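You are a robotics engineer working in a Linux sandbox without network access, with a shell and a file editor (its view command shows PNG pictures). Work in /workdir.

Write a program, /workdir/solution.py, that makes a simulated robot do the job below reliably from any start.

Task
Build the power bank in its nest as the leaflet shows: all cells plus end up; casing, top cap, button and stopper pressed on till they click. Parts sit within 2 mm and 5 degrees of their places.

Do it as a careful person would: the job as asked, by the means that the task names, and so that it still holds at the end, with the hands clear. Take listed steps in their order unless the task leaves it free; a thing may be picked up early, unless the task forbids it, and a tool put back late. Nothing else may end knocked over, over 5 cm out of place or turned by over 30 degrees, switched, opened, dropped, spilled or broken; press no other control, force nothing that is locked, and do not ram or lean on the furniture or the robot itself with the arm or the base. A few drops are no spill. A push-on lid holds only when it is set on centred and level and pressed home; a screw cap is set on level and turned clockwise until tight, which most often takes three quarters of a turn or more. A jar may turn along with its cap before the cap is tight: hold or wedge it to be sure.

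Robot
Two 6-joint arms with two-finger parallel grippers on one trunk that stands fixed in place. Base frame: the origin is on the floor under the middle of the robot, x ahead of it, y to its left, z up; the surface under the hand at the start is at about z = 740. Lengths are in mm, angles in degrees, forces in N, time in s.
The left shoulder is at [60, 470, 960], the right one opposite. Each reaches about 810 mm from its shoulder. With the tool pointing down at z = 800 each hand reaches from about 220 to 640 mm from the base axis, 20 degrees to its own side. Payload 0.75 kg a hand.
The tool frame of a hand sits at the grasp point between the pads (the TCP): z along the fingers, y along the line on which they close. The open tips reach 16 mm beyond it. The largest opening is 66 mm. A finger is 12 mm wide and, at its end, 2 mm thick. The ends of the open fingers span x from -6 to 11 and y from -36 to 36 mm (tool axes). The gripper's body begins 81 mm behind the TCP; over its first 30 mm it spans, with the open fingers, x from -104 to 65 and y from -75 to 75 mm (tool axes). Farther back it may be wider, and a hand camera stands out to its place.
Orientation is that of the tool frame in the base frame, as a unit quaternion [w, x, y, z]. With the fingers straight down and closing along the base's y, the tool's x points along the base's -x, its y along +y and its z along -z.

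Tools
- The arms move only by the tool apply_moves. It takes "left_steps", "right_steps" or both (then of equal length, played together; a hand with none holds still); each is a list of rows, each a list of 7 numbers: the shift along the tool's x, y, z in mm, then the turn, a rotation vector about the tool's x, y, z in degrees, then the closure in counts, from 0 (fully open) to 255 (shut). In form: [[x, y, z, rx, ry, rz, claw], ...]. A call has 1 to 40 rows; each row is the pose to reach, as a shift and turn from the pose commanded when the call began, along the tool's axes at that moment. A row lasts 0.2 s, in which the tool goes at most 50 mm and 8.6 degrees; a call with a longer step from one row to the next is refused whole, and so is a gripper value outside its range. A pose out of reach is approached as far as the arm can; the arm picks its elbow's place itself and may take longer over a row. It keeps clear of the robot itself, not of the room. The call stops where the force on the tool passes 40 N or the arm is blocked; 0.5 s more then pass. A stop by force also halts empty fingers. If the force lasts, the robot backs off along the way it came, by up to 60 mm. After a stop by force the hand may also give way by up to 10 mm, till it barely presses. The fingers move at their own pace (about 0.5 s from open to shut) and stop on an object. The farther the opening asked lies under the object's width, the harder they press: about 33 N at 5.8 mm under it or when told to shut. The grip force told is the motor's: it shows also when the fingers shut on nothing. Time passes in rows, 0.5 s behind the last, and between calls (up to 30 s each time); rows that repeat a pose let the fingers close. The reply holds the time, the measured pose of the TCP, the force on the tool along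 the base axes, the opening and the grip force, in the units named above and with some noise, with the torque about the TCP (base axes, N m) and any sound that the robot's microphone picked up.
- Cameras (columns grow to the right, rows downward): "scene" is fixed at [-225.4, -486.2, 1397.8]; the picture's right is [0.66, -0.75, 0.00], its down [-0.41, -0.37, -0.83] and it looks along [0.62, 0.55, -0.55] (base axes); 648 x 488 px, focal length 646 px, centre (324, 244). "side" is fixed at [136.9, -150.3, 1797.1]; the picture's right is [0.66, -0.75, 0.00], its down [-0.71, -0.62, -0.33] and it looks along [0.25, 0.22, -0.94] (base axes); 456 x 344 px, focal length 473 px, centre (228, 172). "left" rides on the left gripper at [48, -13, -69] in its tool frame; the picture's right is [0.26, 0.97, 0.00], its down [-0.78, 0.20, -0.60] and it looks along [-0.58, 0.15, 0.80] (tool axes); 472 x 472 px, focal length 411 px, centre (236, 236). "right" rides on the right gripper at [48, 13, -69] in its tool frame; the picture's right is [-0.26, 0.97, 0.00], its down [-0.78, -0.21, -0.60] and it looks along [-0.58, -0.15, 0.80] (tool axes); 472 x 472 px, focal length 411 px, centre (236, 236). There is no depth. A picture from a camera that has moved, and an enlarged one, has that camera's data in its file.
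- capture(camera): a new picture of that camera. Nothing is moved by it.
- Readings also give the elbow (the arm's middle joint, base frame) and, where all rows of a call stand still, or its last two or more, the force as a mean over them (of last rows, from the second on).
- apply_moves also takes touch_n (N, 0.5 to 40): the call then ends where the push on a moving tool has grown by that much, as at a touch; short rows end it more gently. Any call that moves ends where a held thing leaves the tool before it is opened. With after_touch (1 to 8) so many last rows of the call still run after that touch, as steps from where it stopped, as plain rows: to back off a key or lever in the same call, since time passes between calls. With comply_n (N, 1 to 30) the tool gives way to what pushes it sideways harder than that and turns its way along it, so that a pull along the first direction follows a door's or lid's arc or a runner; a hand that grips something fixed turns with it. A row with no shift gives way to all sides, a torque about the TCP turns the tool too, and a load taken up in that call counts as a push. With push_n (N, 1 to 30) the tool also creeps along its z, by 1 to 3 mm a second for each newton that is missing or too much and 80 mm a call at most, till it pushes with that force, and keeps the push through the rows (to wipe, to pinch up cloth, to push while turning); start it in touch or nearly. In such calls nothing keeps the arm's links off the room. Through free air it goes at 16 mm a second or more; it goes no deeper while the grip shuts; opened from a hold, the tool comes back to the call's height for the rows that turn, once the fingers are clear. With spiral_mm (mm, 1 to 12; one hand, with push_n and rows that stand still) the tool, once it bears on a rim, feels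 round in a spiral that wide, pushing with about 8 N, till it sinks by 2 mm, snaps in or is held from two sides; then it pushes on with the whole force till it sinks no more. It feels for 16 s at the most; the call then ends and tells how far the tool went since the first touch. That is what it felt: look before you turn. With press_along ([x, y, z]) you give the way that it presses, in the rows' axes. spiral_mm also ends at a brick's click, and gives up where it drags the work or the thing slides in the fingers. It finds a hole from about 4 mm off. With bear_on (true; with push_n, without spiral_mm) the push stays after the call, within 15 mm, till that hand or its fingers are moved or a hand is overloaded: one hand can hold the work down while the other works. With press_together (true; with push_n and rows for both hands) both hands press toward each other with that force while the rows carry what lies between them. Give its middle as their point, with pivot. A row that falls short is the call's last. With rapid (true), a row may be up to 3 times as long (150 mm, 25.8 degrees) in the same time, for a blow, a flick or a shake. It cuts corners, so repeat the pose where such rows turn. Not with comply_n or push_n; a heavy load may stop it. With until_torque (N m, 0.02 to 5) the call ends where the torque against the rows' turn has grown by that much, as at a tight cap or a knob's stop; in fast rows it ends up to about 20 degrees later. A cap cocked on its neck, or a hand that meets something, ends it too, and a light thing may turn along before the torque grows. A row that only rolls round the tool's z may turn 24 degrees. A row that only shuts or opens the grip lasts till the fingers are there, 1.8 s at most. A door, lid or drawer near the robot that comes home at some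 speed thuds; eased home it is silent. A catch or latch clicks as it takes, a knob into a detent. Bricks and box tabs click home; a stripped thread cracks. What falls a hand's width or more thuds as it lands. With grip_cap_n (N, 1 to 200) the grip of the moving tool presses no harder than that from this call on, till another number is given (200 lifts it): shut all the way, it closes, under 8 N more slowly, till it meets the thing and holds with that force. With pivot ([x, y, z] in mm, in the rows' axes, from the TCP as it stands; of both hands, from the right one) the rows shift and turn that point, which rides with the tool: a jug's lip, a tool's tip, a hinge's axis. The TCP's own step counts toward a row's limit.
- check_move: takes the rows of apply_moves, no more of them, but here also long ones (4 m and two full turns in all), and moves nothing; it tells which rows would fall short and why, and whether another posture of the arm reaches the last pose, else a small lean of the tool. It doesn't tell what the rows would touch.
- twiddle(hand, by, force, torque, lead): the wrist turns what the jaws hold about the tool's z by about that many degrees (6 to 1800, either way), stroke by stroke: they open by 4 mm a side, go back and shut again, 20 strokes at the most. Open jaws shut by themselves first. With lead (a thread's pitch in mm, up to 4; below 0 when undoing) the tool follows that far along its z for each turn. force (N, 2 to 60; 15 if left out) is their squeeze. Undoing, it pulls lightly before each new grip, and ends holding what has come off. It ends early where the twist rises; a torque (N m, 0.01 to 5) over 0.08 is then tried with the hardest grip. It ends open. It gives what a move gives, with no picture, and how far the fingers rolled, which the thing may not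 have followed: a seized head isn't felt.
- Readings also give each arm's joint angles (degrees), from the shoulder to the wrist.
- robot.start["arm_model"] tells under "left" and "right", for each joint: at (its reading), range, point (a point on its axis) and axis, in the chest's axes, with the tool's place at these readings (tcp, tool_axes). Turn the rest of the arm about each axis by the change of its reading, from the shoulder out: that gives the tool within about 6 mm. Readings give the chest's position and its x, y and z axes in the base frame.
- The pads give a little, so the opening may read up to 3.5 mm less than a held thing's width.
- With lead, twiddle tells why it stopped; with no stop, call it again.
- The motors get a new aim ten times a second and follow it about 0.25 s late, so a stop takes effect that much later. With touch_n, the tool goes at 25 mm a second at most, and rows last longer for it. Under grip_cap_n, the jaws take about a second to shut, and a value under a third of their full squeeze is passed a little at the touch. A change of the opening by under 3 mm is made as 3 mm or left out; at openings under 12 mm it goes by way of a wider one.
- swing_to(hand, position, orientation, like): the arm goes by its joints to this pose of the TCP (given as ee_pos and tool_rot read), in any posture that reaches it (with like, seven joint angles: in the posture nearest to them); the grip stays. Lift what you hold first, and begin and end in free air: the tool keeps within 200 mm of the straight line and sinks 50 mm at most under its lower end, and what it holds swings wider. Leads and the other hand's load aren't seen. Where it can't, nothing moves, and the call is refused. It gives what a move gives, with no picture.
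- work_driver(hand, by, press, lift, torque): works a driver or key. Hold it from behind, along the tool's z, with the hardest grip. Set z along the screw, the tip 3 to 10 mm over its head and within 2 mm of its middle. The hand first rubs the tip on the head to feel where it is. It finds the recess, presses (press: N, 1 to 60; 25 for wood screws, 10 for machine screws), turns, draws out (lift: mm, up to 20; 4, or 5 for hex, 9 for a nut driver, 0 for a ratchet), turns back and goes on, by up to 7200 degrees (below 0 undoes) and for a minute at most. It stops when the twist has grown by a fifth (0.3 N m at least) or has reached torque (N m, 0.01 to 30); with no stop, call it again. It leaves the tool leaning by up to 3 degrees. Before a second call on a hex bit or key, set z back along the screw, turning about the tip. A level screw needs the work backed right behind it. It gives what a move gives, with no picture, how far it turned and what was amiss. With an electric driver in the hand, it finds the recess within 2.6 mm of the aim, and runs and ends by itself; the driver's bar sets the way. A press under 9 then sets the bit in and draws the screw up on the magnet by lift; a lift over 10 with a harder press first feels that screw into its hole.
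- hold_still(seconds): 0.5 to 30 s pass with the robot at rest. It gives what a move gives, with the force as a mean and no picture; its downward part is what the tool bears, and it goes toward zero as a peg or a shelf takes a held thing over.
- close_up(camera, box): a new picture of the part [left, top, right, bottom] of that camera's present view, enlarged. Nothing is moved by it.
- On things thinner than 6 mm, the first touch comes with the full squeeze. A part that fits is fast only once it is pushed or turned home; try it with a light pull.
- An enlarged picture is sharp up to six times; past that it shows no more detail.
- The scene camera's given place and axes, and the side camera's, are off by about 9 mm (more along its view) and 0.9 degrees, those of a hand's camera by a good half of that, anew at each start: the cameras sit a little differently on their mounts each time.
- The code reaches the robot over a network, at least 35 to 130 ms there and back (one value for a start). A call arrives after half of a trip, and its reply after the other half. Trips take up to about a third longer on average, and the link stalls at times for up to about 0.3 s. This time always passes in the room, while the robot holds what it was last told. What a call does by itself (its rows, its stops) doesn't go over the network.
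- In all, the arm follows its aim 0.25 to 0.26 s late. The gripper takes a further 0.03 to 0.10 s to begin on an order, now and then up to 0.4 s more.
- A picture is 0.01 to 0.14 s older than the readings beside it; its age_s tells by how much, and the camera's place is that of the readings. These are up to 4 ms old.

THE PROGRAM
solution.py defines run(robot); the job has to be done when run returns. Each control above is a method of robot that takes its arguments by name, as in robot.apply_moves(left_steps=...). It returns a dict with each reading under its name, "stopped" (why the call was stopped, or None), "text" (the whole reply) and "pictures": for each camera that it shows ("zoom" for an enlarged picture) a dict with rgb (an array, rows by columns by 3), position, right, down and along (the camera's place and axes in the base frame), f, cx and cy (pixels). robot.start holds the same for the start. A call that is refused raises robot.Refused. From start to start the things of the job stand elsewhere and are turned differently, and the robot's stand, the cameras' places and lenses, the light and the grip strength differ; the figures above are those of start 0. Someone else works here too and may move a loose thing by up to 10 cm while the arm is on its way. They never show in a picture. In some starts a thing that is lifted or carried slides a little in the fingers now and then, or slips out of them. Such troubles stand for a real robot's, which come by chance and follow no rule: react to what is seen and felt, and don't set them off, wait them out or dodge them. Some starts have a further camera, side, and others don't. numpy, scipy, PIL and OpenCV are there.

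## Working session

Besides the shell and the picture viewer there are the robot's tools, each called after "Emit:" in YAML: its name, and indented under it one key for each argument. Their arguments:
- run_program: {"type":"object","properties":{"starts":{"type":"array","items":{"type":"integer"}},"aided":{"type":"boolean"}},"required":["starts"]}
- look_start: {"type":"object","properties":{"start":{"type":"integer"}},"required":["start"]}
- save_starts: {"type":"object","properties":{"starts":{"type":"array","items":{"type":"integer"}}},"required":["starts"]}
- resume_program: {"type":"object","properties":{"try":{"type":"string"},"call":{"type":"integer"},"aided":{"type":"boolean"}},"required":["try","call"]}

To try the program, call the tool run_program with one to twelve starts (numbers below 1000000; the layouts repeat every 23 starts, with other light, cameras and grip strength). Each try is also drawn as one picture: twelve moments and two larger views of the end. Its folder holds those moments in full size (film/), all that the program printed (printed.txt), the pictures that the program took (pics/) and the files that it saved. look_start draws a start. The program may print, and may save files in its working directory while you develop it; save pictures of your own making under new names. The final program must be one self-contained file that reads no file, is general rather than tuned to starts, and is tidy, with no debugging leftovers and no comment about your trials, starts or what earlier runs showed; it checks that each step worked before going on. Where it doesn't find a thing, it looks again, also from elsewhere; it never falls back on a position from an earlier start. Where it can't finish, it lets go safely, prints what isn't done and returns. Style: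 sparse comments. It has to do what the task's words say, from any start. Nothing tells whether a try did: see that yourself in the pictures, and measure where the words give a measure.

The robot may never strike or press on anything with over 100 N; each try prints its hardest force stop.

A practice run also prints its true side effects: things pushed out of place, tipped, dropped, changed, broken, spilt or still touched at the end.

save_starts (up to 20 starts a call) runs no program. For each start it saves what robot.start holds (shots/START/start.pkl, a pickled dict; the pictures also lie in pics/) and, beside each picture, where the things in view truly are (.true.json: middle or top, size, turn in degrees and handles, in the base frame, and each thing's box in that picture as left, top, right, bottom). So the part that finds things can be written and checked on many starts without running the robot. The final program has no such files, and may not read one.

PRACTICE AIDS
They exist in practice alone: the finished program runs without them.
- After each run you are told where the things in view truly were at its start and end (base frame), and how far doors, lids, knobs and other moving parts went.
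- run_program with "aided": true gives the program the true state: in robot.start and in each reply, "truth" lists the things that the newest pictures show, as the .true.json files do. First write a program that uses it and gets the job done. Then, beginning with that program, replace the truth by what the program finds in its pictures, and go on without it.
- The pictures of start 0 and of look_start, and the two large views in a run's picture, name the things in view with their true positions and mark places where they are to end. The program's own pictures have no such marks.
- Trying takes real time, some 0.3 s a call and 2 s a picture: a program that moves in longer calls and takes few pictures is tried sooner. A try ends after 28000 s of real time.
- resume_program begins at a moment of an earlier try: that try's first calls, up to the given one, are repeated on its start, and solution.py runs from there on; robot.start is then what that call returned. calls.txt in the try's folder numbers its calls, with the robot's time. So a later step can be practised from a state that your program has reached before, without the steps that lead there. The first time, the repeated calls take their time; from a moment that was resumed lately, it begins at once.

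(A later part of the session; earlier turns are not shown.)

```bash
cd /workdir; cat dev/seg.sh; grep -n "PICK red" runs/035_start{45,42,63,37,59,38,39,41,44,31}/log.txt | cut -c1-190; dev/seg.sh 035 45 385 478 | cut -c1-200 | head -70
```

```text
#!/bin/bash
# seg.sh RUN START FROM TO [all]
awk -v a=$3 -v b=$4 -v all=$5 '{n=$1; gsub(/[\[\]]/,"",n); if(n+0>=a && n+0<=b && (all!="" || $1 ~ /^\[/)) print}' /workdir/runs/$1_start$2/log.txt | sed 's/  */ /g' | cut -c1-${W:-170}
runs/035_start45/log.txt:437:[366] PICK red plate right cost 4.7 last at [-12.    0.    1.5] z [ 0.71 -0.   -0.71] 32.3 32.3
runs/035_start45/log.txt:761:[629] PICK red plate left cost 6.3 last at [38.   0.  -1.6] z [-0.09  0.   -1.  ] 32.3 32.3
runs/035_start45/log.txt:959:[799] PICK red plate left cost 4.1 last at [-26.    0.   -0.7] z [-0.26  0.   -0.97] 32.3 32.3
runs/035_start42/log.txt:479:[409] PICK red plate right cost 7.9 last at [-38.    0.    1.5] z [ 0.71 -0.   -0.71] 32.3 32.3
runs/035_start42/log.txt:642:[546] PICK red plate left cost 2.6 last at [ 0.   0.  -0.7] z [-0.26  0.   -0.97] 32.3 32.3
runs/035_start63/log.txt:485:[402] PICK red plate right cost 8.0 last at [38.   0.   1.5] z [-0.71  0.   -0.71] 32.3 32.3
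runs/035_start63/log.txt:674:[567] PICK red plate right cost 9.1 last at [38.   0.   1.5] z [-0.71  0.   -0.71] 32.3 32.3
runs/035_start63/log.txt:854:[722] PICK red plate left cost 5.4 last at [ 0.   0.  -1.6] z [-0.09  0.   -1.  ] 25.3 32.3
runs/035_start63/log.txt:879:[756] PICK red plate left cost 5.3 last at [ 0.   0.  -1.6] z [-0.09  0.   -1.  ] 25.3 32.3
runs/035_start63/log.txt:928:[827] PICK red plate left cost 11.8 last at [-38.    0.    0.8] z [ 0.09  0.   -1.  ] 25.3 32.3
runs/035_start37/log.txt:534:[445] PICK red plate right cost 2.6 last at [ 0.   0.  -0.3] z [-0.34  0.   -0.94] 32.3 32.3
runs/035_start59/log.txt:462:[386] PICK red plate right cost 2.7 last at [ 0.   0.  -0.3] z [-0.34  0.   -0.94] 32.3 32.3
runs/035_start38/log.txt:523:[437] PICK red plate left cost 6.2 last at [-12.    0.    1.2] z [ 0.64  0.   -0.77] 37.3 32.3
runs/035_start39/log.txt:855:[684] PICK red plate right cost 2.7 last at [ 0.   0.  -0.3] z [-0.34  0.   -0.94] 32.3 32.3
runs/035_start41/log.txt:488:[423] PICK red plate right cost 2.7 last at [0.  0.  0.1] z [-0.42  0.   -0.91] 32.3 32.3
runs/035_start44/log.txt:864:[793] PICK red plate right cost 4.6 last at [12.   0.   1.5] z [-0.71  0.   -0.71] 32.3 32.3
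runs/035_start31/log.txt:549:[470] PICK red plate right cost 2.7 last at [ 0.   0.  -0.3] z [-0.34  0.   -0.94] 32.3 32.3
runs/035_start31/log.txt:658:[584] PICK red plate right cost 9.3 last at [-12.    0.    1.7] z [ 0.26  0.   -0.97] 32.3 32.3
[386] locate red plate s0.57 n903 moved [-0. 0.1 -0.2 -0.6 -0.8 0.1] [493. 77.5 832.1] yaw 90.1 tilt 0.9 TRUE [491, 74, 833] yaw -90 tilt 1
[386] stack 2 s0.45 n298 guide [ 0.5 0.3 -0. ] [-0.1 0.2 0. ] r [-0.4 0.3 0.4 -0.2 0. 0.2] l [ 1. 0.3 0.3 0.1 -0.1 -0.1]
[386] LOOK red plate h [10.3 10.1 9.1 8.9] off [[0.9, 0.8], [0.1, 0.6]]
[390] DIP
[391] DIP
[394] locate red plate s0.48 n935 moved [-0.1 -0.1 -1. 0. -0.7 -0.1] [494.4 78.8 826.4] yaw 90.5 tilt 0.4 TRUE [491, 75, 827] yaw -90 tilt 0
[394] stack 2 s0.30 n341 guide [0.4 0.4 0.3] [-0.1 0.1 0.5] r [-0.3 1.1 0.4 -0.3 0.4 0.2] l [ 0.9 -0. 0.4 0.1 -0.1 -0.1]
[394] LOOK red plate h [3.7 3.5 4.4 4.2] off [[-0.0, -0.1], [1.4, 1.9]]
[398] locate red plate s0.44 n931 moved [-0.1 -0.4 -0.6 -0.4 0.2 0. ] [494.6 78.4 833.6] yaw 91.0 tilt 0.3 TRUE [491, 74, 834] yaw -89 tilt 0
[398] stack 2 s0.28 n451 guide [0.4 0.3 0.4] [ 0. -0.1 0.4] r [-0.1 1.2 0.4 -0.3 0.5 0.2] l [ 1. -0.1 0.3 0.2 -0.1 -0. ]
[398] LOOK red plate h [10.5 10.4 10.1 10.1] off [[0.2, 0.2], [2.1, 1.8]]
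[399] DIP
[402] locate red plate s0.56 n888 moved [0.2 0.2 1.6 0.2 1. 0.1] [490.3 78.6 828.4] yaw 91.0 tilt 0.5 TRUE [488, 75, 828] yaw -89 tilt 0
[402] stack 2 s0.36 n256 guide [0. 0.6 0.2] [0. 0.1 0.2] r [-0.3 0.6 0.2 -0.2 0.3 0.2] l [ 1. -0.1 0.3 0.2 -0. 0. ]
[402] LOOK red plate h [4.9 5.1 5.1 5.3] off [[-0.1, 0.0], [-1.9, -2.6]]
[406] locate red plate s0.55 n905 moved [-0. 0.3 -0.2 0.1 -0.6 -0.1] [491.6 79.8 835.9] yaw 91.2 tilt 0.3 TRUE [489, 76, 836] yaw -89 tilt 0
[406] stack 2 s0.42 n367 guide [-0.1 0.5 0.1] [ 0. -0.1 0.1] r [-0.3 0.6 0.2 -0.2 0.2 0.2] l [ 1. -0.2 0.4 0.2 -0. 0. ]
[406] LOOK red plate h [12.7 12.8 13.2 13.2] off [[-0.9, -0.7], [-0.6, -1.8]]
[409] DIP
[410] DIP
[413] locate red plate s0.53 n873 moved [ 0.1 -0.2 0.8 -0.1 1.3 0.2] [492.7 79.4 828.2] yaw 90.7 tilt 0.8 TRUE [491, 76, 827] yaw -90 tilt 1
[413] stack 2 s0.40 n303 guide [-0.3 1.2 -0. ] [-0. 0.1 0.2] r [-0.4 0.2 0. -0.2 0. 0.1] l [ 1.1 -0.2 0.4 0.2 -0. 0. ]
[413] LOOK red plate h [4.4 4.7 5.3 5.5] off [[-0.4, -0.3], [-0.1, -0.3]]
[417] locate red plate s0.55 n894 moved [-0. -0.1 0. 0.1 -1. -0. ] [494.2 80.4 836.8] yaw 90.9 tilt 0.7 TRUE [492, 76, 837] yaw -89 tilt 0
[417] stack 2 s0.37 n437 guide [-0.3 1. -0.1] [-0. 0.1 0.3] r [-0.4 0.2 0.1 -0.2 0. 0.2] l [ 1.1 -0.1 0.4 0.2 -0. 0.1]
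[417] LOOK red plate h [13.8 13.6 14.8 14.6] off [[-1.1, -1.0], [1.1, 0.7]]
[421] DIP
[422] DIP
[425] locate red plate s0.49 n888 moved [ 0. -0. 0. -0.2 1.1 0.1] [493.3 80. 828.1] yaw 91.0 tilt 1.5 TRUE [491, 76, 827] yaw -89 tilt 1
[425] stack 2 s0.42 n276 guide [-0.3 1.3 -0. ] [-0. 0.3 0.3] r [-0.1 0.2 0. -0.2 -0. 0.1] l [ 1. -0.2 0.4 0.2 -0. 0.1]
[425] LOOK red plate h [4.4 4.8 5.5 5.8] off [[-0.9, -0.8], [0.2, -0.4]]
[429] locate red plate s0.50 n898 moved [-0. -0.1 0.1 0. -0.4 0. ] [494.9 81.2 837.9] yaw 91.2 tilt 1.1 TRUE [493, 78, 838] yaw -89 tilt 1
[429] stack 2 s0.29 n455 guide [-0.2 1.2 -0.2] [-0. 0.5 0.2] r [-0.1 0.3 0.1 -0.2 -0.1 0.1] l [ 1. -0.2 0.4 0.3 -0. 0.1]
[429] LOOK red plate h [14.6 14.7 15.9 16. ] off [[-2.1, -1.9], [2.0, 0.9]]
[430] DIP
[431] DIP
[434] locate red plate s0.51 n894 moved [-0. -0. -0.4 -0.6 -0.1 -0.1] [494.1 79.4 827.5] yaw 90.7 tilt 0.5 TRUE [492, 76, 827] yaw -90 tilt 0
[434] stack 2 s0.40 n340 guide [-0.3 1. -0.2] [-0. 0.6 0.2] r [-0.2 0.2 0.3 -0.2 -0.1 0.1] l [ 1. -0.3 0.4 0.3 -0. 0.1]
[434] LOOK red plate h [5.2 5.1 4.8 4.8] off [[-0.1, -0.1], [0.8, 0.5]]
[438] locate red plate s0.48 n897 moved [ 0. 0.2 0.1 0.2 -0.3 0.2] [494.5 79.9 835.9] yaw 91.2 tilt 0.2 TRUE [492, 76, 836] yaw -89 tilt 0
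[438] stack 2 s0.32 n439 guide [-0.3 0.8 -0.2] [0. 0.5 0.2] r [-0.2 0.2 0.3 -0.2 -0.1 0.1] l [ 1. -0.2 0.4 0.3 0. 0.1]
[438] LOOK red plate h [13.5 13.2 13.4 13.2] off [[-0.7, -0.5], [2.0, 0.9]]
[443] DIP
[444] DIP
[447] locate red plate s0.52 n892 moved [ 0. -0.1 -0.1 -0.6 0.4 -0.2] [493.6 79.4 827.7] yaw 90.6 tilt 1.0 TRUE [491, 75, 828] yaw -90 tilt 0
[447] stack 2 s0.33 n310 guide [-0.5 0.8 -0.2] [ 0. 0.5 -0.1] r [-0.2 0.3 0.2 -0.2 -0.1 0.1] l [ 1. -0.3 0.4 0.3 0. 0.1]
[447] LOOK red plate h [5.2 5.3 4.9 5. ] off [[0.1, 0.3], [0.7, 0.1]]
[451] locate red plate s0.51 n922 moved [-0.2 -0.1 -1. -0.2 -0.5 0.1] [493.3 79.4 833. ] yaw 91.0 tilt 0.4 TRUE [491, 75, 833] yaw -89 tilt 1
[451] stack 2 s0.26 n372 guide [-0.4 0.6 -0.2] [ 0. 0.3 -0. ] r [-0. 0.2 0.2 -0.2 -0.1 0.1] l [ 0.9 -0.3 0.4 0.3 0. 0.1]
[451] LOOK red plate h [10.7 10.7 10.1 10.1] off [[0.1, 0.4], [0.9, -0.3]]
[455] DIP
[456] DIP
[459] locate red plate s0.50 n893 moved [ 0.2 0. 1. 0.4 0.3 -0. ] [492.9 79.6 827.9] yaw 90.5 tilt 1.2 TRUE [491, 76, 828] yaw -90 tilt 1
[459] stack 2 s0.36 n280 guide [-0.5 0.5 -0.2] [0. 0.4 0.1] r [-0.3 0.1 0.1 -0.2 -0.2 0.1] l [ 1. -0.3 0.4 0.3 0. 0.1]
[459] LOOK red plate h [4.4 4.4 6.2 6.2] off [[-0.1, -0.1], [0.1, 0.0]]
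[463] locate red plate s0.51 n928 moved [-0.3 0.1 -1.3 -0.4 0. 0.1] [492.5 80.3 832.8] yaw 90.9 tilt 0.9 TRUE [490, 75, 833] yaw -90 tilt 1
[463] stack 2 s0.25 n344 guide [-0.5 0.3 -0.2] [0. 0.2 0.2] r [-0.2 -0. 0.1 -0.2 -0.2 0.2] l [ 0.9 -0.3 0.4 0.3 0. 0.1]
[463] LOOK red plate h [ 9.5 9.5 10.9 11. ] off [[-0.8, -0.7], [0.2, -0.4]]
[467] DIP
[468] DIP
[471] locate red plate s0.48 n887 moved [ 0.2 0.3 1.3 0.2 0.2 -0. ] [492.7 79. 827.9] yaw 90.5 tilt 0.8 TRUE [491, 75, 828] yaw -90 tilt 1
[471] stack 2 s0.38 n279 guide [-0.5 0.4 -0.1] [0. 0.3 0. ] r [-0.1 0. -0. -0.1 -0.2 0.1] l [ 0.9 -0.4 0.4 0.3 -0. 0.1]
[471] LOOK red plate h [4.7 4.7 5.6 5.7] off [[0.2, 0.3], [0.2, -0.0]]
[475] locate red plate s0.58 n892 moved [-0.1 -0.1 -0.3 -0.1 0.1 -0. ] [492.8 79.7 835.8] yaw 90.7 tilt 0.8 TRUE [491, 76, 836] yaw -90 tilt 1
[475] stack 2 s0.34 n389 guide [-0.4 0.2 -0.2] [0. 0.2 0.1] r [-0.1 -0.1 -0. -0.1 -0.2 0.1] l [ 0.9 -0.4 0.4 0.3 -0. 0.1]
[475] LOOK red plate h [12.7 12.9 13.8 13.9] off [[-0.3, -0.2], [0.4, -0.1]]
[476] TROUBLE Trouble('the red plate does not go in') in ['deliver', 'run', 'put_in', 'enter']
[478] locate red plate s0.73 n493 moved [-0. -0.1 0. 1.3 0.2 -0.2] [493.4 78.7 855.4] yaw 90.1 tilt 1.3 TRUE [491, 75, 856] yaw -90 tilt 0
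```

```bash
cd /workdir; cat dev/v.py | head -30; python3 dev/v.py 035_start45 "red plate,orange holder" 412,413,458,459,470,471 500 3
```

```text
import sys; sys.path.insert(0,'/workdir/dev')
from lib import *
run=sys.argv[1]; kinds=sys.argv[2].split(','); calls=[int(c) for c in sys.argv[3].split(',')]; size=int(sys.argv[4]) if len(sys.argv)>4 else 480
ims=[]
for c in calls:
    v=rec(run,c); B=[(SHAPES[k],v.near(k)) for k in kinds]
    O=[(SHAPES[k],T) for k,T in v.all if k not in('leaflet','box','narrow mat','riser') and all(T is not b[1] for b in B) and norm(T[:3,3]-B[0][1][:3,3])<130]+v.fingers()
    ims.append(label(overlay(v,B,O,size=size,pad=25),'%d %s'%(c,v.d['arm'])))
sheet(ims,int(sys.argv[5]) if len(sys.argv)>5 else 2)
```

View /workdir/tmp/m1.png

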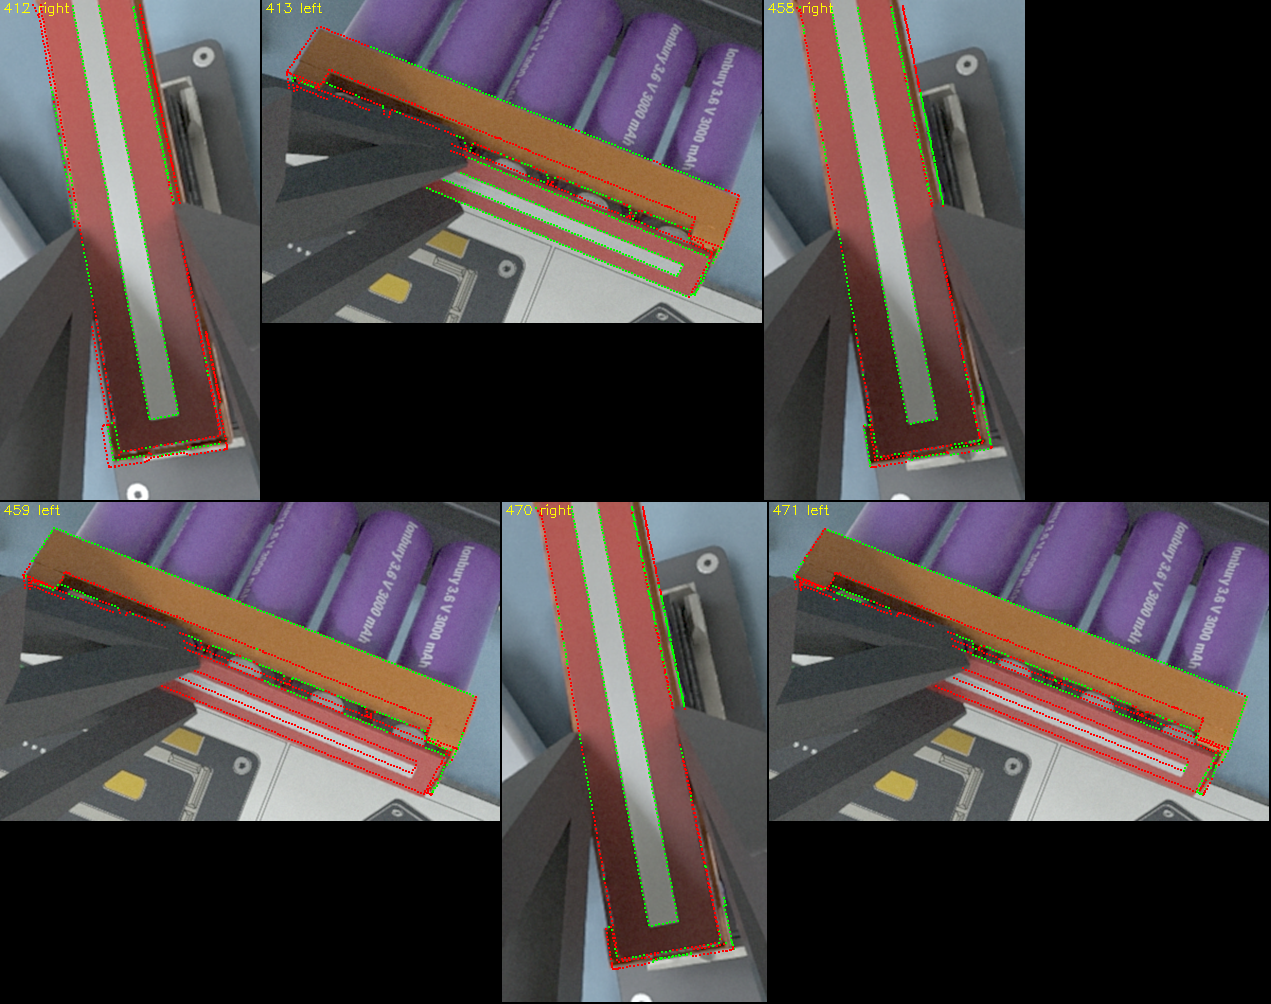

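```bash
cd /workdir; W=230 dev/seg.sh 035 35 364 450 | grep -v "^\[[0-9]*\] DIP" | head -40; W=200 dev/seg.sh 035 35 376 381 all | grep -v "^\[" 
```

```text
[364] stack 2 s0.46 n521 guide [ 0.5 0.9 -0.2] [-0. 0.2 0.1] r [ 0.4 -0.1 0.2 0.1 -0.2 -0.1] l [ 0. 0.4 -0.2 0. -0.3 -0. ]
[364] SEEN cell z [0.1] xy [[-0.3, -0.6], [-0.3, -0.6]] TRUE [541, 34, 789] yaw 11 tilt 1
[364] BUILT cell 8 sim 532 real 774 cpu 67 mem 266
[364] PICK orange holder left cost 4.3 last at [0. 0. 7.1] z [-0.42 0. -0.91] 35.7 35.7
[368] locate orange holder s0.55 n368 moved [-0.9 0.5 0.7 0.7 0.7 -0. ] [494.2 423.6 750.4] yaw -14.9 tilt 18.1 TRUE [499, 425, 751] yaw 166 tilt 20
[374] GRIPPED 21.1 30.8 want 21.7
[376] locate orange holder s0.50 n284 moved [ 0.1 -0.1 0.2 0.4 -0.1 0.2] [492.9 425. 775.2] yaw -15.2 tilt 17.6 TRUE [498, 427, 775] yaw 165 tilt 18
[379] locate orange holder s0.48 n277 moved [ 0. 0.5 -3.5 3. -0.1 0.4] [564.2 73. 841.7] yaw 90.0 tilt 3.1 TRUE [572, 76, 840] yaw -90 tilt 5
[379] stack 1 s0.69 n197 guide [0.2 0.9 0. ] [ 0. 0.2 -0. ] l [-0.5 -1. -0.1 0. -0.1 0. ]
[379] LOOK orange holder h [18.7 18.8 24.8 24.8] off [[-1.6, -1.3], [30.8, 30.3]]
[380] TROUBLE Trouble('the arm was stopped: stopped in row 4 (left hand): the held thing left the tool; the commanded pose is now the measured one') in ['approach', 'line', 'follow', 'send']
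[381] TROUBLE Lost('the orange holder has slipped out') in ['deliver']
[385] AUDIT 8
[404] STOCK 7 red plate [ 551 -147 754] 0; button [335 141 745] 0; board [ 495 -147 758] 0; top cap [570 -49 751] 1; casing [661 403 758] 92; stopper [342 -20 745] 0; orange holder [655 81 751] 29
[404] TROUBLE Lost('the orange holder is not where it was') in ['choose', 'lose']
[408] AUDIT 2
[427] STOCK 13 button [335 141 745] 0; top cap [570 -49 751] 1; red plate [ 551 -147 754] 0; stopper [342 -20 745] 0; casing [661 403 758] 92; board [ 495 -147 758] 0; cell [535 31 789] 2; cell [535 113 788] 1; cell [536 71 789] 3
[427] PICK cell right cost 6.5 ASIDE [ 402. -304. 740.] at [-2.2 0. 55.3] z [-0.64 0. -0.77] 32.0 32.0
[430] locate cell s0.63 n169 moved [ 0.3 -0.2 0.4 0.2 0.3 -0. ] [535.6 30.6 789.6] yaw -120.1 tilt 1.5 TRUE [541, 34, 789] yaw 11 tilt 1
[430] poles False 3.2
[437] GRIPPED 16.8 31.2 want 18
[439] locate cell s0.68 n260 moved [ 0.6 0.6 0.2 0.3 -0.4 0. ] [536.9 32.1 876.6] yaw -120.3 tilt 2.1 TRUE [543, 34, 877] yaw 10 tilt 1
[439] PUT cell
[441] locate cell s0.67 n264 moved [-0.8 -0.4 -0.3 -0.4 0.8 -0. ] [ 402.5 -304.5 796.8] yaw 29.9 tilt 0.6 TRUE [410, -302, 797] yaw 160 tilt 1
[446] PICK cell left cost 6.2 ASIDE [402. 38. 740.] at [-0.9 0. 44.6] z [-0.26 0. -0.97] 32.0 32.0
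[449] locate cell s0.44 n213 moved [-0.7 -0.8 3. -2. 2.2 0. ] [535.5 113.1 791.3] yaw 106.0 tilt 3.6 TRUE [541, 115, 789] yaw -147 tilt 0
[449] poles False 1.2
 377 t555 l n25 [570.9, 81.1, 855.9] F [1.9, -1.8, 1.0] w 20.8 31.1 
 378 t556 l n0 [571.0, 81.1, 856.4] F [4.6, -2.0, 0.3] w 20.8 30.7 
 380 t558 l n4 [550.9, 82.2, 860.2] F [-7.2, 3.7, -0.9] w 0.0 24.1 EXTRA stopped in row 4 (left hand): the held thing left the tool; the commanded pose is now the measured one
 381 t559 l n0 [550.6, 82.3, 860.3] F [-6.3, 3.5, -1.9] w 0.0 23.9 
```

View /workdir/runs/035_start35/film.png

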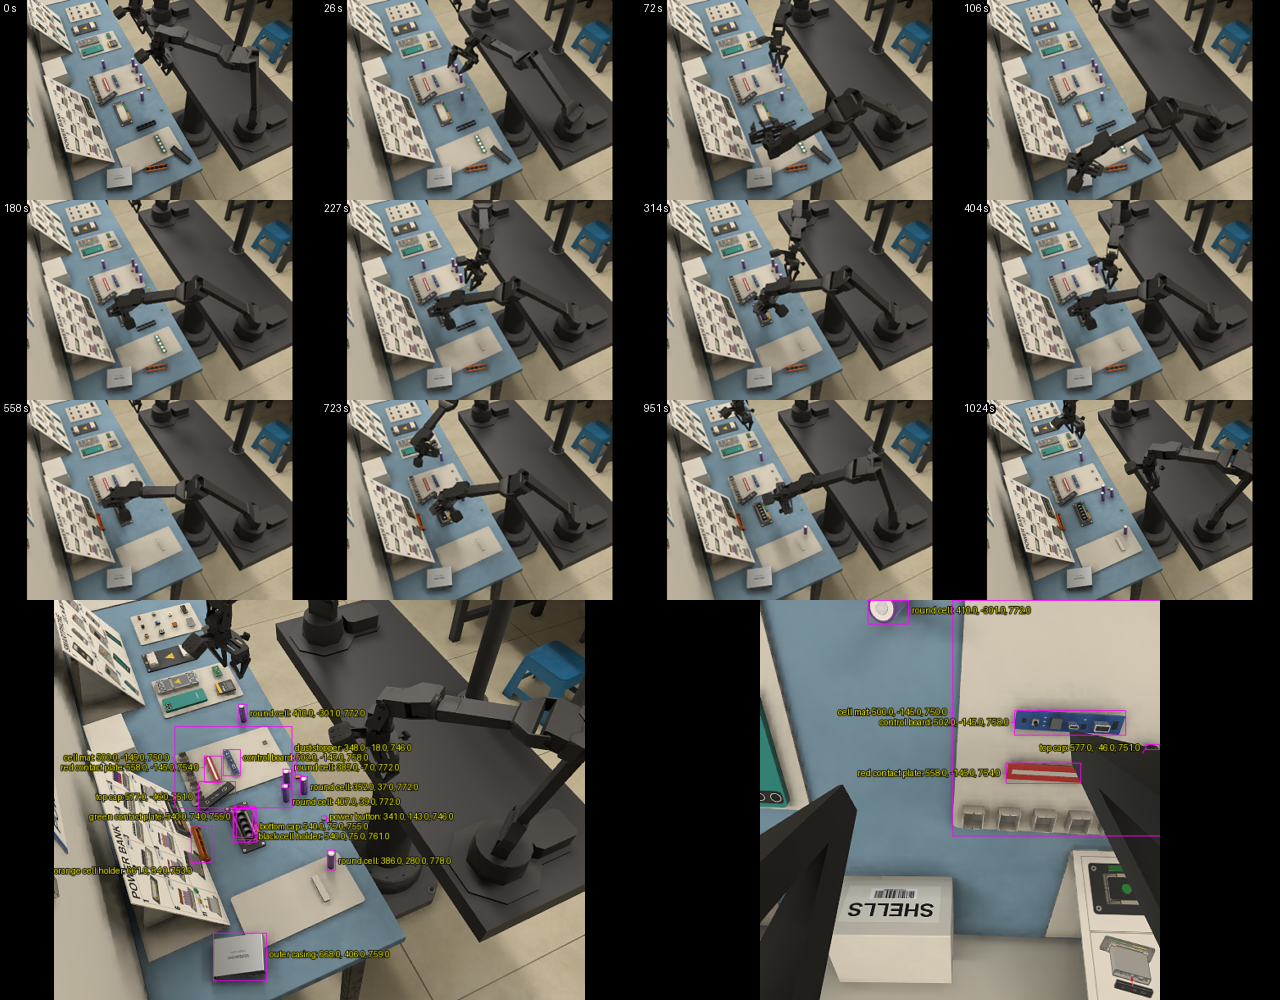

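```bash
cd /workdir; echo ---59; W=150 dev/seg.sh 035 59 520 656 | grep -E "PICK|LOOK|ENTERED|LOWERED|PRESSED|SEEN|BUILT|SETTLE" | head -50;  dev/seg.sh 035 59 520 656 all | grep EXTRA | cut -c1-200; cat runs/035_start59/printed.txt
```

```text
---59
[529] LOOK top cap h [31. 31.2 30.4 30.6] off [[15.4, 15.5], [19.7, 19.7]]
[534] LOOK top cap h [6.9 6.3 7.2 6.7] off [[0.7, 0.8], [-0.3, -0.8]]
[543] LOOK top cap h [2.2 2.4 2.4 2.6] off [[0.3, 0.3], [-0.0, 0.2]]
[544] LOWERED top cap True [1.6 1.7 1.7 1.9]
[544] ENTERED top cap 5.2 [1.6 1.7 1.7 1.9] low 0.7
[549] SEEN top cap z [2.2 1.9 2.1 1.8] xy [[-0.1, -0.1], [-0.1, 0.0]] TRUE [490, -25, 838] yaw -90 tilt 0
[562] PRESSED top cap True
[563] BUILT top cap 13 sim 765 real 1159 cpu 59 mem 259
[563] PICK button right cost 2.5 last at [-0.5 0. 6.7] z [-0.26 0. -0.97] 26.8 26.8
[576] LOOK button h [25.5] off [[1.4, 1.4], [34.8, 34.8]]
[581] LOOK button h [9.6] off [[0.0, 0.0], [-0.8, -0.8]]
[585] LOOK button h [2.3] off [[0.0, 0.0], [0.3, 0.3]]
[586] LOWERED button True [1.8]
[586] ENTERED button 4.9 [1.8] low 0.3
[591] SEEN button z [2.2] xy [[0.1, 0.7], [0.1, 0.7]] TRUE [490, -57, 845] yaw 176 tilt 0
[603] PRESSED button True
[604] BUILT button 14 sim 821 real 1265 cpu 62 mem 259
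[604] PICK stopper right cost 2.7 last at [-1. 0. 6.9] z [-0.5 0. -0.87] 24.1 24.1
[619] LOOK stopper h [38.7] off [[-0.9, -0.9], [34.5, 34.5]]
[624] LOOK stopper h [18.9] off [[0.4, 0.4], [-1.2, -1.2]]
[631] LOOK stopper h [2.5] off [[0.4, 0.4], [0.4, 0.4]]
[632] LOWERED stopper True [2.4]
[632] ENTERED stopper 5.2 [2.4] low 0.6
[637] SEEN stopper z [2.3] xy [[0.1, 0.4], [0.1, 0.4]] TRUE [490, 3, 845] yaw 90 tilt 0
[654] PRESSED stopper True
[655] BUILT stopper 15 sim 884 real 1382 cpu 66 mem 259
 557 t758 r n1 [488.4, -25.7, 858.3] F [5.2, 5.0, 0.2] w 0.0 24.1 EXTRA heard: snap
 602 t818 r n4 [489.5, -53.4, 864.5] F [0.5, 1.9, 10.1] w 0.0 26.2 EXTRA heard: snap
 653 t881 r n4 [485.1, 0.9, 864.3] F [6.5, 7.8, 29.5] w 0.0 25.5 EXTRA heard: snap
```

```bash
cd /workdir; W=200 dev/seg.sh 035 59 549 564 all | grep -v "^\[.*stack"; grep -h "heard" runs/035_start*/log.txt runs/034_start*/log.txt | sed 's/.*EXTRA//' | sort | uniq -c | sort -rn | head; grep -c "heard: snap" runs/035_start*/log.txt runs/034_start*/log.txt | tr '\n' ' '
```

```text
[549] SEEN top cap z [2.2 1.9 2.1 1.8] xy [[-0.1, -0.1], [-0.1, 0.0]] TRUE [490, -25, 838] yaw -90 tilt 0
 550 t752 l n15 [247.5, 421.8, 993.8] F [3.3, -0.1, 0.5] w 65.9 0.0 
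 551 t753 r n4 [488.1, -24.6, 876.2] F [9.6, 9.3, 0.0] w 65.9 0.1 
 552 t754 r n0 [487.9, -24.7, 876.3] F [-2.9, -1.6, -0.4] w 65.9 0.1 
 554 t755 r n1 [487.4, -25.0, 875.2] F [6.5, 6.2, 0.7] w 0.0 24.5 {'grip_cap_n': 200}
 555 t757 r n5 [487.6, -24.6, 859.4] F [0.9, 1.9, 2.1] w 0.0 24.2 
 556 t758 r n1 [487.7, -24.6, 857.9] F [6.8, 6.7, 3.1] w 0.0 24.4 
 557 t758 r n1 [488.4, -25.7, 858.3] F [5.2, 5.0, 0.2] w 0.0 24.1 EXTRA heard: snap
 558 t759 r n1 [488.3, -25.4, 858.1] F [5.1, 5.3, -1.1] w 0.0 24.1 
 559 t760 r n1 [488.9, -25.3, 857.9] F [6.6, 5.3, 1.8] w 0.0 24.5 
 560 t761 r n1 [488.0, -25.5, 858.2] F [-4.6, -3.0, -1.6] w 0.0 24.3 
[560] DIP
 561 t762 r n2 [488.3, -25.7, 857.8] F [-0.6, 0.0, 1.9] w 0.0 24.3 
 562 t763 r n4 [487.8, -25.4, 858.0] F [1.2, 0.5, -0.5] w 0.0 24.2 
[562] PRESSED top cap True
 563 t765 r n6 [489.4, -41.6, 896.0] F [8.2, 7.2, -1.0] w 0.0 23.9 
[563] BUILT top cap 13 sim 765 real 1159 cpu 59 mem 259
[563] PICK button right cost 2.5 last at [-0.5 0. 6.7] z [-0.26 0. -0.97] 26.8 26.8
 564 t771 r n27 [325.1, -118.4, 832.5] F [3.6, 2.7, -2.6] w 65.9 0.1 
     64  heard: snap
      3  heard: pop
runs/035_start31/log.txt:2 runs/035_start35/log.txt:0 runs/035_start37/log.txt:4 runs/035_start38/log.txt:4 runs/035_start39/log.txt:3 runs/035_start41/log.txt:4 runs/035_start42/log.txt:4 runs/035_start44/log.txt:0 runs/035_start45/log.txt:0 runs/035_start59/log.txt:4 runs/035_start63/log.txt:0 runs/035_start66/log.txt:0 runs/034_start10/log.txt:4 runs/034_start11/log.txt:4 runs/034_start2/log.txt:4 runs/034_start23/log.txt:4 runs/034_start24/log.txt:4 runs/034_start28/log.txt:4 runs/034_start3/log.txt:4 runs/034_start30/log.txt:3 runs/034_start32/log.txt:0 runs/034_start4/log.txt:4 runs/034_start6/log.txt:4 runs/034_start8/log.txt:0 
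```

```bash
cd /workdir; grep -H "heard: pop" runs/03[45]_start*/log.txt | cut -c1-220; grep "heard" runs/035_start59/log.txt | cut -c1-150; python3 dev/v.py 035_start59 "top cap,casing" 549,576,581,591,624,637 430 3
```

```text
runs/034_start23/log.txt:   841 t1108 r n4 [438.1, 97.2, 861.1] F [-2.8, -2.8, -0.7] w 8.7 32.7  EXTRA heard: pop
runs/035_start41/log.txt:   736 t1060 r n4 [486.0, 3.4, 858.0] F [5.1, 2.9, 1.4] w 9.0 28.6  EXTRA heard: pop
runs/035_start42/log.txt:   888 t1233 l n4 [488.4, 165.6, 856.3] F [-0.1, 0.0, 0.6] w 8.8 32.8  EXTRA heard: pop
   511 t698 l n4 [492.7, -7.9, 836.8] F [3.8, -8.1, 22.6] w 28.1 32.8  EXTRA heard: snap
   557 t758 r n1 [488.4, -25.7, 858.3] F [5.2, 5.0, 0.2] w 0.0 24.1  EXTRA heard: snap
   602 t818 r n4 [489.5, -53.4, 864.5] F [0.5, 1.9, 10.1] w 0.0 26.2  EXTRA heard: snap
   653 t881 r n4 [485.1, 0.9, 864.3] F [6.5, 7.8, 29.5] w 0.0 25.5  EXTRA heard: snap
```

View /workdir/tmp/m1.png

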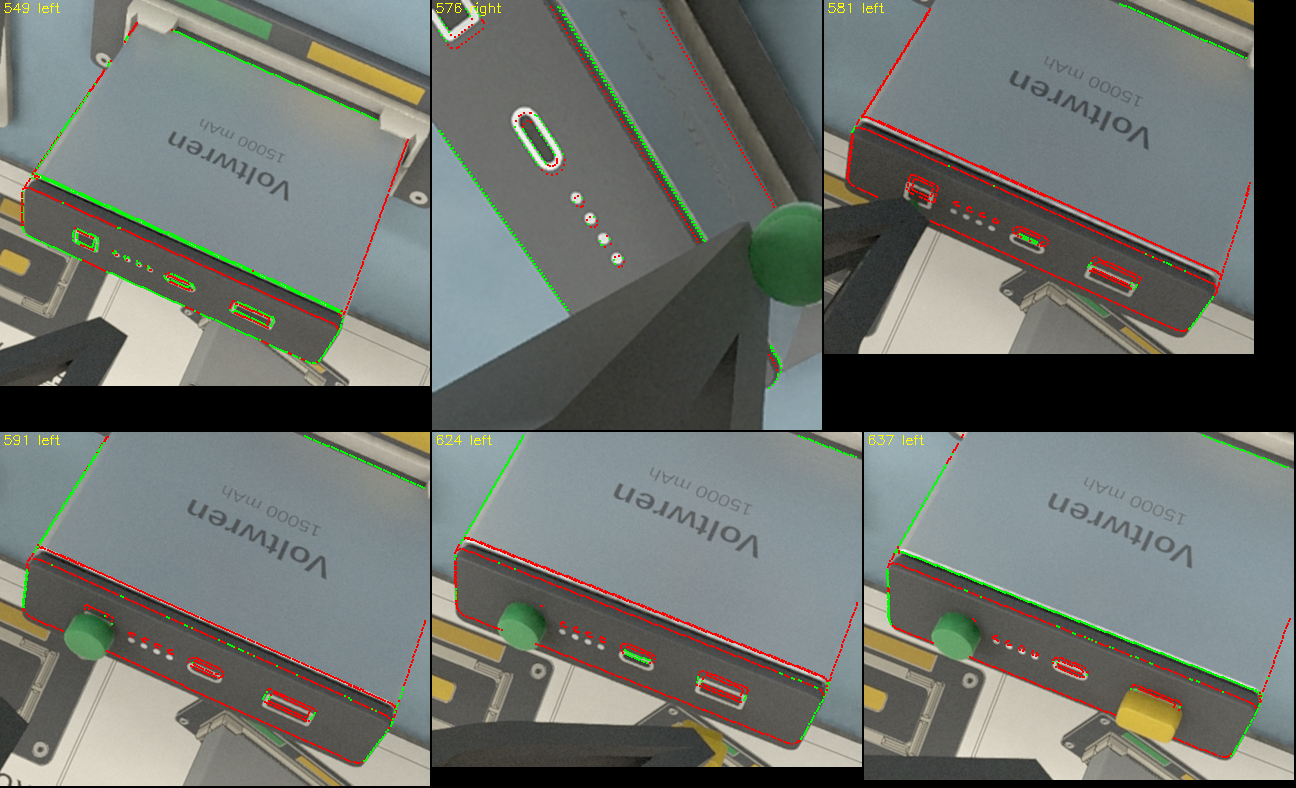

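```bash
cd /workdir; W=150 dev/seg.sh 035 41 728 741 all | grep -v "stack\|locate"; W=150 dev/seg.sh 035 42 880 893 all | grep -v "stack\|locate"; W=150 dev/seg.sh 034 23 835 846 all | grep -v "stack\|locate"; echo; W=150 dev/seg.sh 035 37 760 796 all | grep -A6 -B3 "heard" | grep -v "stack\|locate"
```

```text
 728 t1051 r n4 [487.8, 2.6, 860.8] F [1.6, 1.8, 4.0] w 9.0 29.0 
 729 t1052 r n4 [487.5, 2.6, 860.0] F [-3.4, -2.6, 2.3] w 9.0 28.9 
[731] LOOK stopper h [3.1] off [[0.6, 0.6], [-0.2, -0.2]]
[731] DIP
 732 t1054 r n3 [486.9, 3.1, 859.3] F [-3.0, -2.3, 3.0] w 9.0 28.7 
[732] LOWERED stopper True [2.4]
[732] ENTERED stopper 5.2 [2.4] low 0.0
 733 t1056 r n4 [486.7, 3.4, 857.5] F [-0.9, 0.8, 8.8] w 9.0 28.9 
 734 t1057 r n4 [486.1, 3.6, 857.2] F [9.1, 7.7, 16.2] w 9.0 29.0 
 735 t1059 r n4 [486.0, 3.5, 856.7] F [6.0, 7.2, 20.8] w 9.0 29.0 EXTRA heard: snap
 736 t1060 r n4 [486.0, 3.4, 858.0] F [5.1, 2.9, 1.4] w 9.0 28.6 EXTRA heard: pop
[736] PRESSED stopper True
 737 t1061 r n1 [486.8, 3.5, 857.8] F [6.4, 4.3, 2.0] w 9.0 29.3 
 738 t1062 r n1 [486.8, 3.4, 857.7] F [5.1, 3.9, -0.2] w 23.9 0.0 
 739 t1064 r n5 [487.0, -14.3, 894.3] F [8.8, 6.9, 0.4] w 23.9 0.0 
[739] BUILT stopper 15 sim 1064 real 1697 cpu 88 mem 263
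 740 t1068 l n16 [248.9, 422.4, 992.3] F [4.1, -1.7, -0.1] w 65.7 0.0 
 741 t1072 r n15 [252.7, -434.9, 994.3] F [1.9, 1.3, 0.6] w 65.7 0.1 
[741] END 15 sim 1072 real 1705
 880 t1224 l n4 [488.3, 165.1, 858.0] F [2.4, -1.6, 2.1] w 8.8 33.2 
[882] LOOK stopper h [2.8] off [[0.4, 0.4], [-0.1, -0.1]]
[882] DIP
 883 t1226 l n3 [488.0, 165.4, 856.4] F [-1.7, 1.5, 2.0] w 8.8 32.6 
[883] DIP
 884 t1227 l n2 [488.2, 165.4, 856.3] F [-1.0, 2.2, 3.0] w 8.8 33.1 
[884] LOWERED stopper True [1.1]
[884] ENTERED stopper 5.2 [1.1] low 0.0
 885 t1228 l n4 [487.9, 165.6, 856.0] F [2.0, -1.1, 7.0] w 8.8 32.6 
 886 t1230 l n4 [488.5, 165.7, 855.7] F [3.6, -1.1, 13.8] w 8.8 33.1 
 887 t1231 l n4 [488.0, 165.8, 855.0] F [9.2, -5.8, 20.3] w 8.8 33.0 EXTRA heard: snap
 888 t1233 l n4 [488.4, 165.6, 856.3] F [-0.1, 0.0, 0.6] w 8.8 32.8 EXTRA heard: pop
[888] PRESSED stopper True
 889 t1233 l n1 [488.5, 165.6, 856.4] F [-2.2, 1.1, -1.0] w 8.8 33.2 
 890 t1234 l n1 [488.6, 165.5, 856.6] F [0.0, 0.9, -1.3] w 24.8 0.1 
 891 t1236 l n5 [488.1, 188.2, 889.8] F [7.5, -3.6, -2.0] w 24.8 0.0 
[891] BUILT stopper 15 sim 1236 real 2161 cpu 128 mem 411
 892 t1240 r n20 [252.3, -420.7, 990.2] F [4.8, 1.0, 2.3] w 65.9 0.1 
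 893 t1244 l n17 [254.4, 430.0, 990.3] F [3.9, -1.2, 0.7] w 65.6 0.1 
[893] END 15 sim 1244 real 2171
[835] LOOK stopper h [2.5] off [[0.2, 0.2], [0.2, 0.2]]
[835] DIP
 836 t1101 r n3 [438.8, 97.2, 860.7] F [1.9, 1.6, 2.7] w 8.7 32.6 
[836] DIP
 837 t1102 r n2 [438.8, 97.4, 860.7] F [0.8, 1.5, 1.8] w 8.7 32.9 
[837] LOWERED stopper True [1.4]
[837] ENTERED stopper 5.2 [1.4] low 0.0
 838 t1103 r n4 [439.1, 97.6, 860.1] F [0.7, 1.3, 10.3] w 8.7 33.0 
 839 t1105 r n4 [438.4, 97.3, 859.6] F [1.7, 4.6, 15.7] w 8.7 33.0 
 840 t1106 r n4 [438.0, 97.2, 859.1] F [7.7, 11.9, 22.8] w 8.7 32.9 EXTRA heard: snap
 841 t1108 r n4 [438.1, 97.2, 861.1] F [-2.8, -2.8, -0.7] w 8.7 32.7 EXTRA heard: pop
[841] PRESSED stopper True
 842 t1108 r n1 [437.9, 97.0, 861.1] F [-3.5, -2.8, -0.9] w 8.7 32.8 
 843 t1110 r n1 [438.0, 97.1, 860.0] F [6.4, 6.2, 1.0] w 24.9 0.0 
 844 t1111 r n5 [439.1, 71.3, 890.9] F [6.6, 8.2, -1.4] w 24.9 0.1 
[844] BUILT stopper 15 sim 1111 real 1749 cpu 119 mem 269
 845 t1114 l n13 [246.5, 433.5, 989.7] F [3.2, -1.2, 1.0] w 65.7 0.1 
 846 t1118 r n18 [259.2, -423.9, 988.6] F [4.2, 1.9, 1.1] w 65.9 0.1 
[846] END 15 sim 1118 real 1755

[790] DIP
 791 t1098 r n2 [489.1, 0.4, 865.3] F [2.5, 1.1, 3.1] w 0.0 25.8 
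 792 t1099 r n4 [488.6, -0.1, 864.8] F [-4.9, -4.0, 7.6] w 0.0 25.9 
 793 t1100 r n4 [488.2, -0.4, 863.9] F [-1.0, 0.9, 12.7] w 0.0 25.5 EXTRA heard: snap
 794 t1102 r n4 [488.0, -0.0, 864.2] F [2.6, 3.0, 1.4] w 0.0 26.3 
[794] PRESSED stopper True
 795 t1104 r n6 [488.4, -17.0, 901.3] F [8.5, 7.7, -0.8] w 0.0 25.9 
[795] BUILT stopper 15 sim 1104 real 1824 cpu 112 mem 259
 796 t1107 r n16 [254.0, -425.8, 989.4] F [3.8, 1.8, 0.6] w 65.5 0.1 
[796] END 15 sim 1107 real 1828
```

```bash
cd /workdir; for f in runs/03[45]_start*/log.txt; do awk -v f=$(echo $f | sed 's/runs\/0//; s/\/log.txt//; s/start//') '/PICK/{k=$3} /heard/{match($0,/F \[[^]]*\]/); split(substr($0,RSTART+3,RLENGTH-4),a,", "); match($0,/ w [0-9.]*/); w=substr($0,RSTART+3,RLENGTH-3); printf "%s:%s%s(%s) ", substr(k,1,3), a[3], (w>1?"h":""), $NF} BEGIN{printf "%s ", f} END{print ""}' $f; done | sed 's/(snap)//g'; sed -n '555,560p' runs/035_start59/calls.txt | cut -c1-200; grep -c "" runs/035_start59/calls.txt; grep -i "pop\|snap" runs/035_start59/calls.txt | head
```

```text
34_10 cas:21.6h top:-2.6 but:6.8h sto:11.9h 
34_11 cas:17.2h top:13.4 but:9.0h sto:24.0h 
34_2 cas:18.3h top:16.9 but:7.4 sto:20.4h 
34_23 cas:26.6h top:24.4 but:6.3h sto:22.8h sto:-0.7h(pop) 
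34_24 cas:19.0h top:18.2 but:3.7h sto:23.1h 
34_28 cas:22.1h top:12.3 but:4.7 sto:17.4h 
34_3 cas:29.8h top:-3.3 but:5.6h sto:22.8h 
34_30 cas:16.3h top:16.5 but:6.3h 
34_32 
34_4 cas:19.2h top:-3.3 but:1.1h sto:17.5h 
34_6 cas:20.7h top:21.6 but:17.0 sto:16.0h 
34_8 
35_31 cas:23.0h top:-0.5 
35_35 
35_37 cas:22.2h top:15.6h but:10.9 sto:12.7 
35_38 cas:20.9h top:20.7 but:9.1 sto:13.0h 
35_39 cas:25.9h top:17.6 but:16.0h 
35_41 cas:16.4h top:16.4 but:10.7 sto:20.8h sto:1.4h(pop) 
35_42 cas:17.8h top:-3.4 but:8.7h sto:20.3h sto:0.6h(pop) 
35_44 
35_45 
35_59 cas:22.6h top:0.2 but:10.1 sto:29.5 
35_63 
35_66 
555 757.0 s apply_moves
556 757.8 s apply_moves
557 758.5 s apply_moves
558 759.3 s apply_moves
559 760.1 s apply_moves
560 760.9 s apply_moves
656
```

```bash
cd /workdir; for r in 034_start10 034_start3 034_start4 035_start42 035_start31 034_start2; do echo == $r; grep -v "stack\|locate" runs/$r/log.txt | awk '/PICK top/{p=1} p' | grep -m1 -B7 -A4 "heard" | cut -c1-130; done
```

```text
== 034_start10
   659 t883 l n4 [487.4, 71.1, 861.4] F [5.4, -4.9, 11.9] w 0.0 23.5 
   660 t884 l n4 [486.6, 71.6, 860.1] F [3.8, -4.3, 16.5] w 0.0 23.6 
   661 t886 l n4 [486.2, 71.8, 859.8] F [-1.4, 0.6, 19.1] w 0.0 24.1 
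   662 t887 l n4 [486.2, 71.5, 859.5] F [4.8, -5.2, 29.1] w 0.0 23.8 
   663 t888 l n4 [486.3, 71.5, 859.3] F [3.6, -3.8, 34.7] w 0.0 24.8 
   664 t890 l n4 [486.3, 72.1, 861.0] F [-3.5, 2.8, -1.0] w 0.0 23.3 
[664] PRESSED top cap False
   665 t891 l n6 [485.8, 76.6, 901.0] F [0.7, 0.3, -2.6] w 0.0 23.8  EXTRA heard: snap
[665] BUILT top cap 13 sim 891 real 1353 cpu 77 mem 268
[665] PICK button left cost 2.5 last at [-0.5  0.   6.7] z [-0.26  0.   -0.97] 26.8 26.8
   666 t900 l n40 [388.4, 46.0, 877.7] F [5.1, -5.6, -1.3] w 66.0 0.1 
   667 t902 l n9 [371.6, 45.3, 833.1] F [0.8, -0.3, 1.5] w 66.0 0.2 
== 034_start3
   758 t972 l n4 [490.1, 75.2, 857.1] F [-2.2, 2.4, 9.6] w 0.0 25.0 
   759 t974 l n4 [489.9, 74.9, 857.1] F [-1.7, 0.4, 15.0] w 0.0 24.7 
   760 t975 l n4 [489.4, 75.3, 856.0] F [1.8, -1.3, 23.3] w 0.0 25.1 
   761 t976 l n4 [489.4, 75.3, 855.8] F [9.3, -8.3, 33.1] w 0.0 24.9 
   762 t978 l n4 [489.0, 75.5, 855.8] F [9.0, -8.8, 38.1] w 0.0 25.0 
   763 t979 l n4 [489.4, 75.5, 856.4] F [2.1, -1.6, 2.7] w 0.0 25.1 
[763] PRESSED top cap False
   764 t981 l n5 [489.6, 83.3, 895.9] F [-0.8, 1.4, -3.3] w 0.0 25.7  EXTRA heard: snap
[764] BUILT top cap 13 sim 981 real 1623 cpu 89 mem 277
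[764] PICK button right cost 2.7 last at [-1.   0.   6.9] z [-0.5   0.   -0.87] 26.8 26.8
   765 t984 r n13 [500.4, -200.9, 826.5] F [-7.1, -2.9, 1.0] w 65.7 0.0 
   766 t985 r n0 [500.2, -200.8, 826.8] F [3.1, 1.1, -0.6] w 65.7 0.1 
== 034_start4
   951 t1176 l n4 [488.9, 76.2, 860.2] F [-0.8, -0.2, 7.9] w 0.0 25.1 
   952 t1178 l n4 [488.9, 76.5, 858.6] F [6.9, -5.9, 18.9] w 0.0 25.0 
   953 t1179 l n4 [488.3, 76.5, 858.5] F [-1.2, 2.0, 22.0] w 0.0 24.8 
   954 t1180 l n4 [488.6, 76.6, 858.2] F [11.0, -7.8, 32.7] w 0.0 24.8 
   955 t1182 l n4 [488.4, 76.7, 858.1] F [4.3, -4.5, 34.7] w 0.0 25.3 
   956 t1183 l n4 [488.5, 76.8, 859.1] F [3.2, -3.6, 3.3] w 0.0 25.0 
[956] PRESSED top cap False
   957 t1185 l n5 [489.0, 84.9, 898.4] F [-1.4, 0.6, -3.3] w 0.0 24.8  EXTRA heard: snap
[957] BUILT top cap 13 sim 1185 real 1842 cpu 111 mem 347
   958 t1186 r n0 [243.8, -421.5, 995.3] F [0.8, 0.2, -0.5] w 65.8 0.1 
[958] PICK button left cost 2.5 last at [-0.5  0.   6.7] z [-0.26  0.   -0.97] 26.8 26.8
   959 t1192 l n31 [414.7, 198.4, 827.6] F [0.1, -0.2, 1.4] w 66.0 0.1 
== 035_start42
   796 t1094 l n4 [489.1, 126.4, 858.8] F [5.8, -3.9, 12.0] w 0.0 25.4 
   797 t1096 l n4 [488.6, 126.8, 858.6] F [5.7, -4.7, 15.8] w 0.0 26.2 
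   798 t1097 l n4 [488.3, 126.7, 857.1] F [8.1, -7.2, 22.9] w 0.0 25.4 
   799 t1098 l n4 [488.0, 126.7, 857.0] F [1.8, -2.1, 26.0] w 0.0 26.0 
   800 t1100 l n4 [488.2, 126.7, 856.8] F [11.0, -8.7, 35.2] w 0.0 25.3 
   801 t1101 l n4 [488.1, 126.7, 857.8] F [0.4, 0.1, 0.2] w 0.0 25.6 
[801] PRESSED top cap False
   802 t1103 l n6 [488.0, 126.4, 899.8] F [-0.9, 0.7, -3.4] w 0.0 25.9  EXTRA heard: snap
[802] BUILT top cap 13 sim 1103 real 1918 cpu 123 mem 411
[802] PICK button left cost 2.5 last at [-0.3  0.   6.6] z [-0.13  0.   -0.99] 26.8 26.8
   803 t1112 l n40 [385.0, 8.9, 876.1] F [1.3, -1.8, 2.5] w 65.9 0.1 
   804 t1114 l n8 [370.5, -2.9, 835.0] F [1.0, -1.4, 2.7] w 65.9 0.0 
== 035_start31
   861 t1313 r n4 [490.9, -30.9, 857.7] F [5.5, 5.4, 13.5] w 0.0 23.3 
   862 t1314 r n4 [489.9, -31.2, 857.5] F [0.3, 1.6, 13.8] w 0.0 22.7 
   863 t1316 r n4 [489.8, -31.8, 856.5] F [3.1, 3.2, 24.0] w 0.0 23.1 
   864 t1317 r n4 [489.6, -31.9, 856.3] F [2.8, 2.2, 29.2] w 0.0 23.6 
   865 t1319 r n4 [489.4, -32.0, 856.2] F [2.3, 4.0, 32.8] w 0.0 22.8 
   866 t1320 r n4 [489.5, -31.6, 857.3] F [3.0, 2.5, 3.5] w 0.0 22.6 
[866] PRESSED top cap False
   867 t1322 r n6 [489.1, -45.7, 894.0] F [8.6, 7.5, -0.5] w 0.0 23.1  EXTRA heard: snap
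[867] BUILT top cap 13 sim 1322 real 2193 cpu 179 mem 397
[867] PICK button right cost 2.5 last at [-0.5  0.   6.7] z [-0.26  0.   -0.97] 26.8 26.8
   868 t1327 r n22 [306.0, -146.4, 826.5] F [1.4, 0.5, 1.7] w 65.9 0.0 
   869 t1328 r n0 [306.2, -146.2, 826.3] F [1.9, 3.0, -0.4] w 65.9 0.1 
== 034_start2
   681 t965 l n1 [486.5, 74.2, 878.2] F [-2.2, 3.0, -1.2] w 0.0 22.3 {'grip_cap_n': 200}
   682 t966 l n5 [487.8, 73.9, 862.8] F [1.7, -1.4, 1.6] w 0.0 22.2 
   683 t967 l n1 [488.9, 75.3, 862.4] F [3.5, -4.6, 0.2] w 0.0 22.7 
   684 t968 l n1 [487.8, 74.9, 860.6] F [7.9, -5.2, 1.0] w 0.0 22.5 
[684] DIP
   685 t969 l n2 [487.7, 74.7, 859.5] F [-2.4, 1.9, 2.0] w 0.0 21.7 
   686 t970 l n4 [488.0, 74.4, 858.8] F [6.4, -5.0, 12.1] w 0.0 22.0 
   687 t972 l n4 [487.6, 74.5, 857.5] F [6.2, -5.4, 16.9] w 0.0 22.3  EXTRA heard: snap
   688 t974 l n4 [487.6, 74.8, 858.3] F [-4.4, 2.9, -2.1] w 0.0 22.3 
[688] PRESSED top cap True
   689 t975 l n5 [487.0, 81.5, 897.5] F [-0.2, 0.0, -4.3] w 0.0 21.9 
[689] BUILT top cap 13 sim 975 real 1416 cpu 78 mem 272
```

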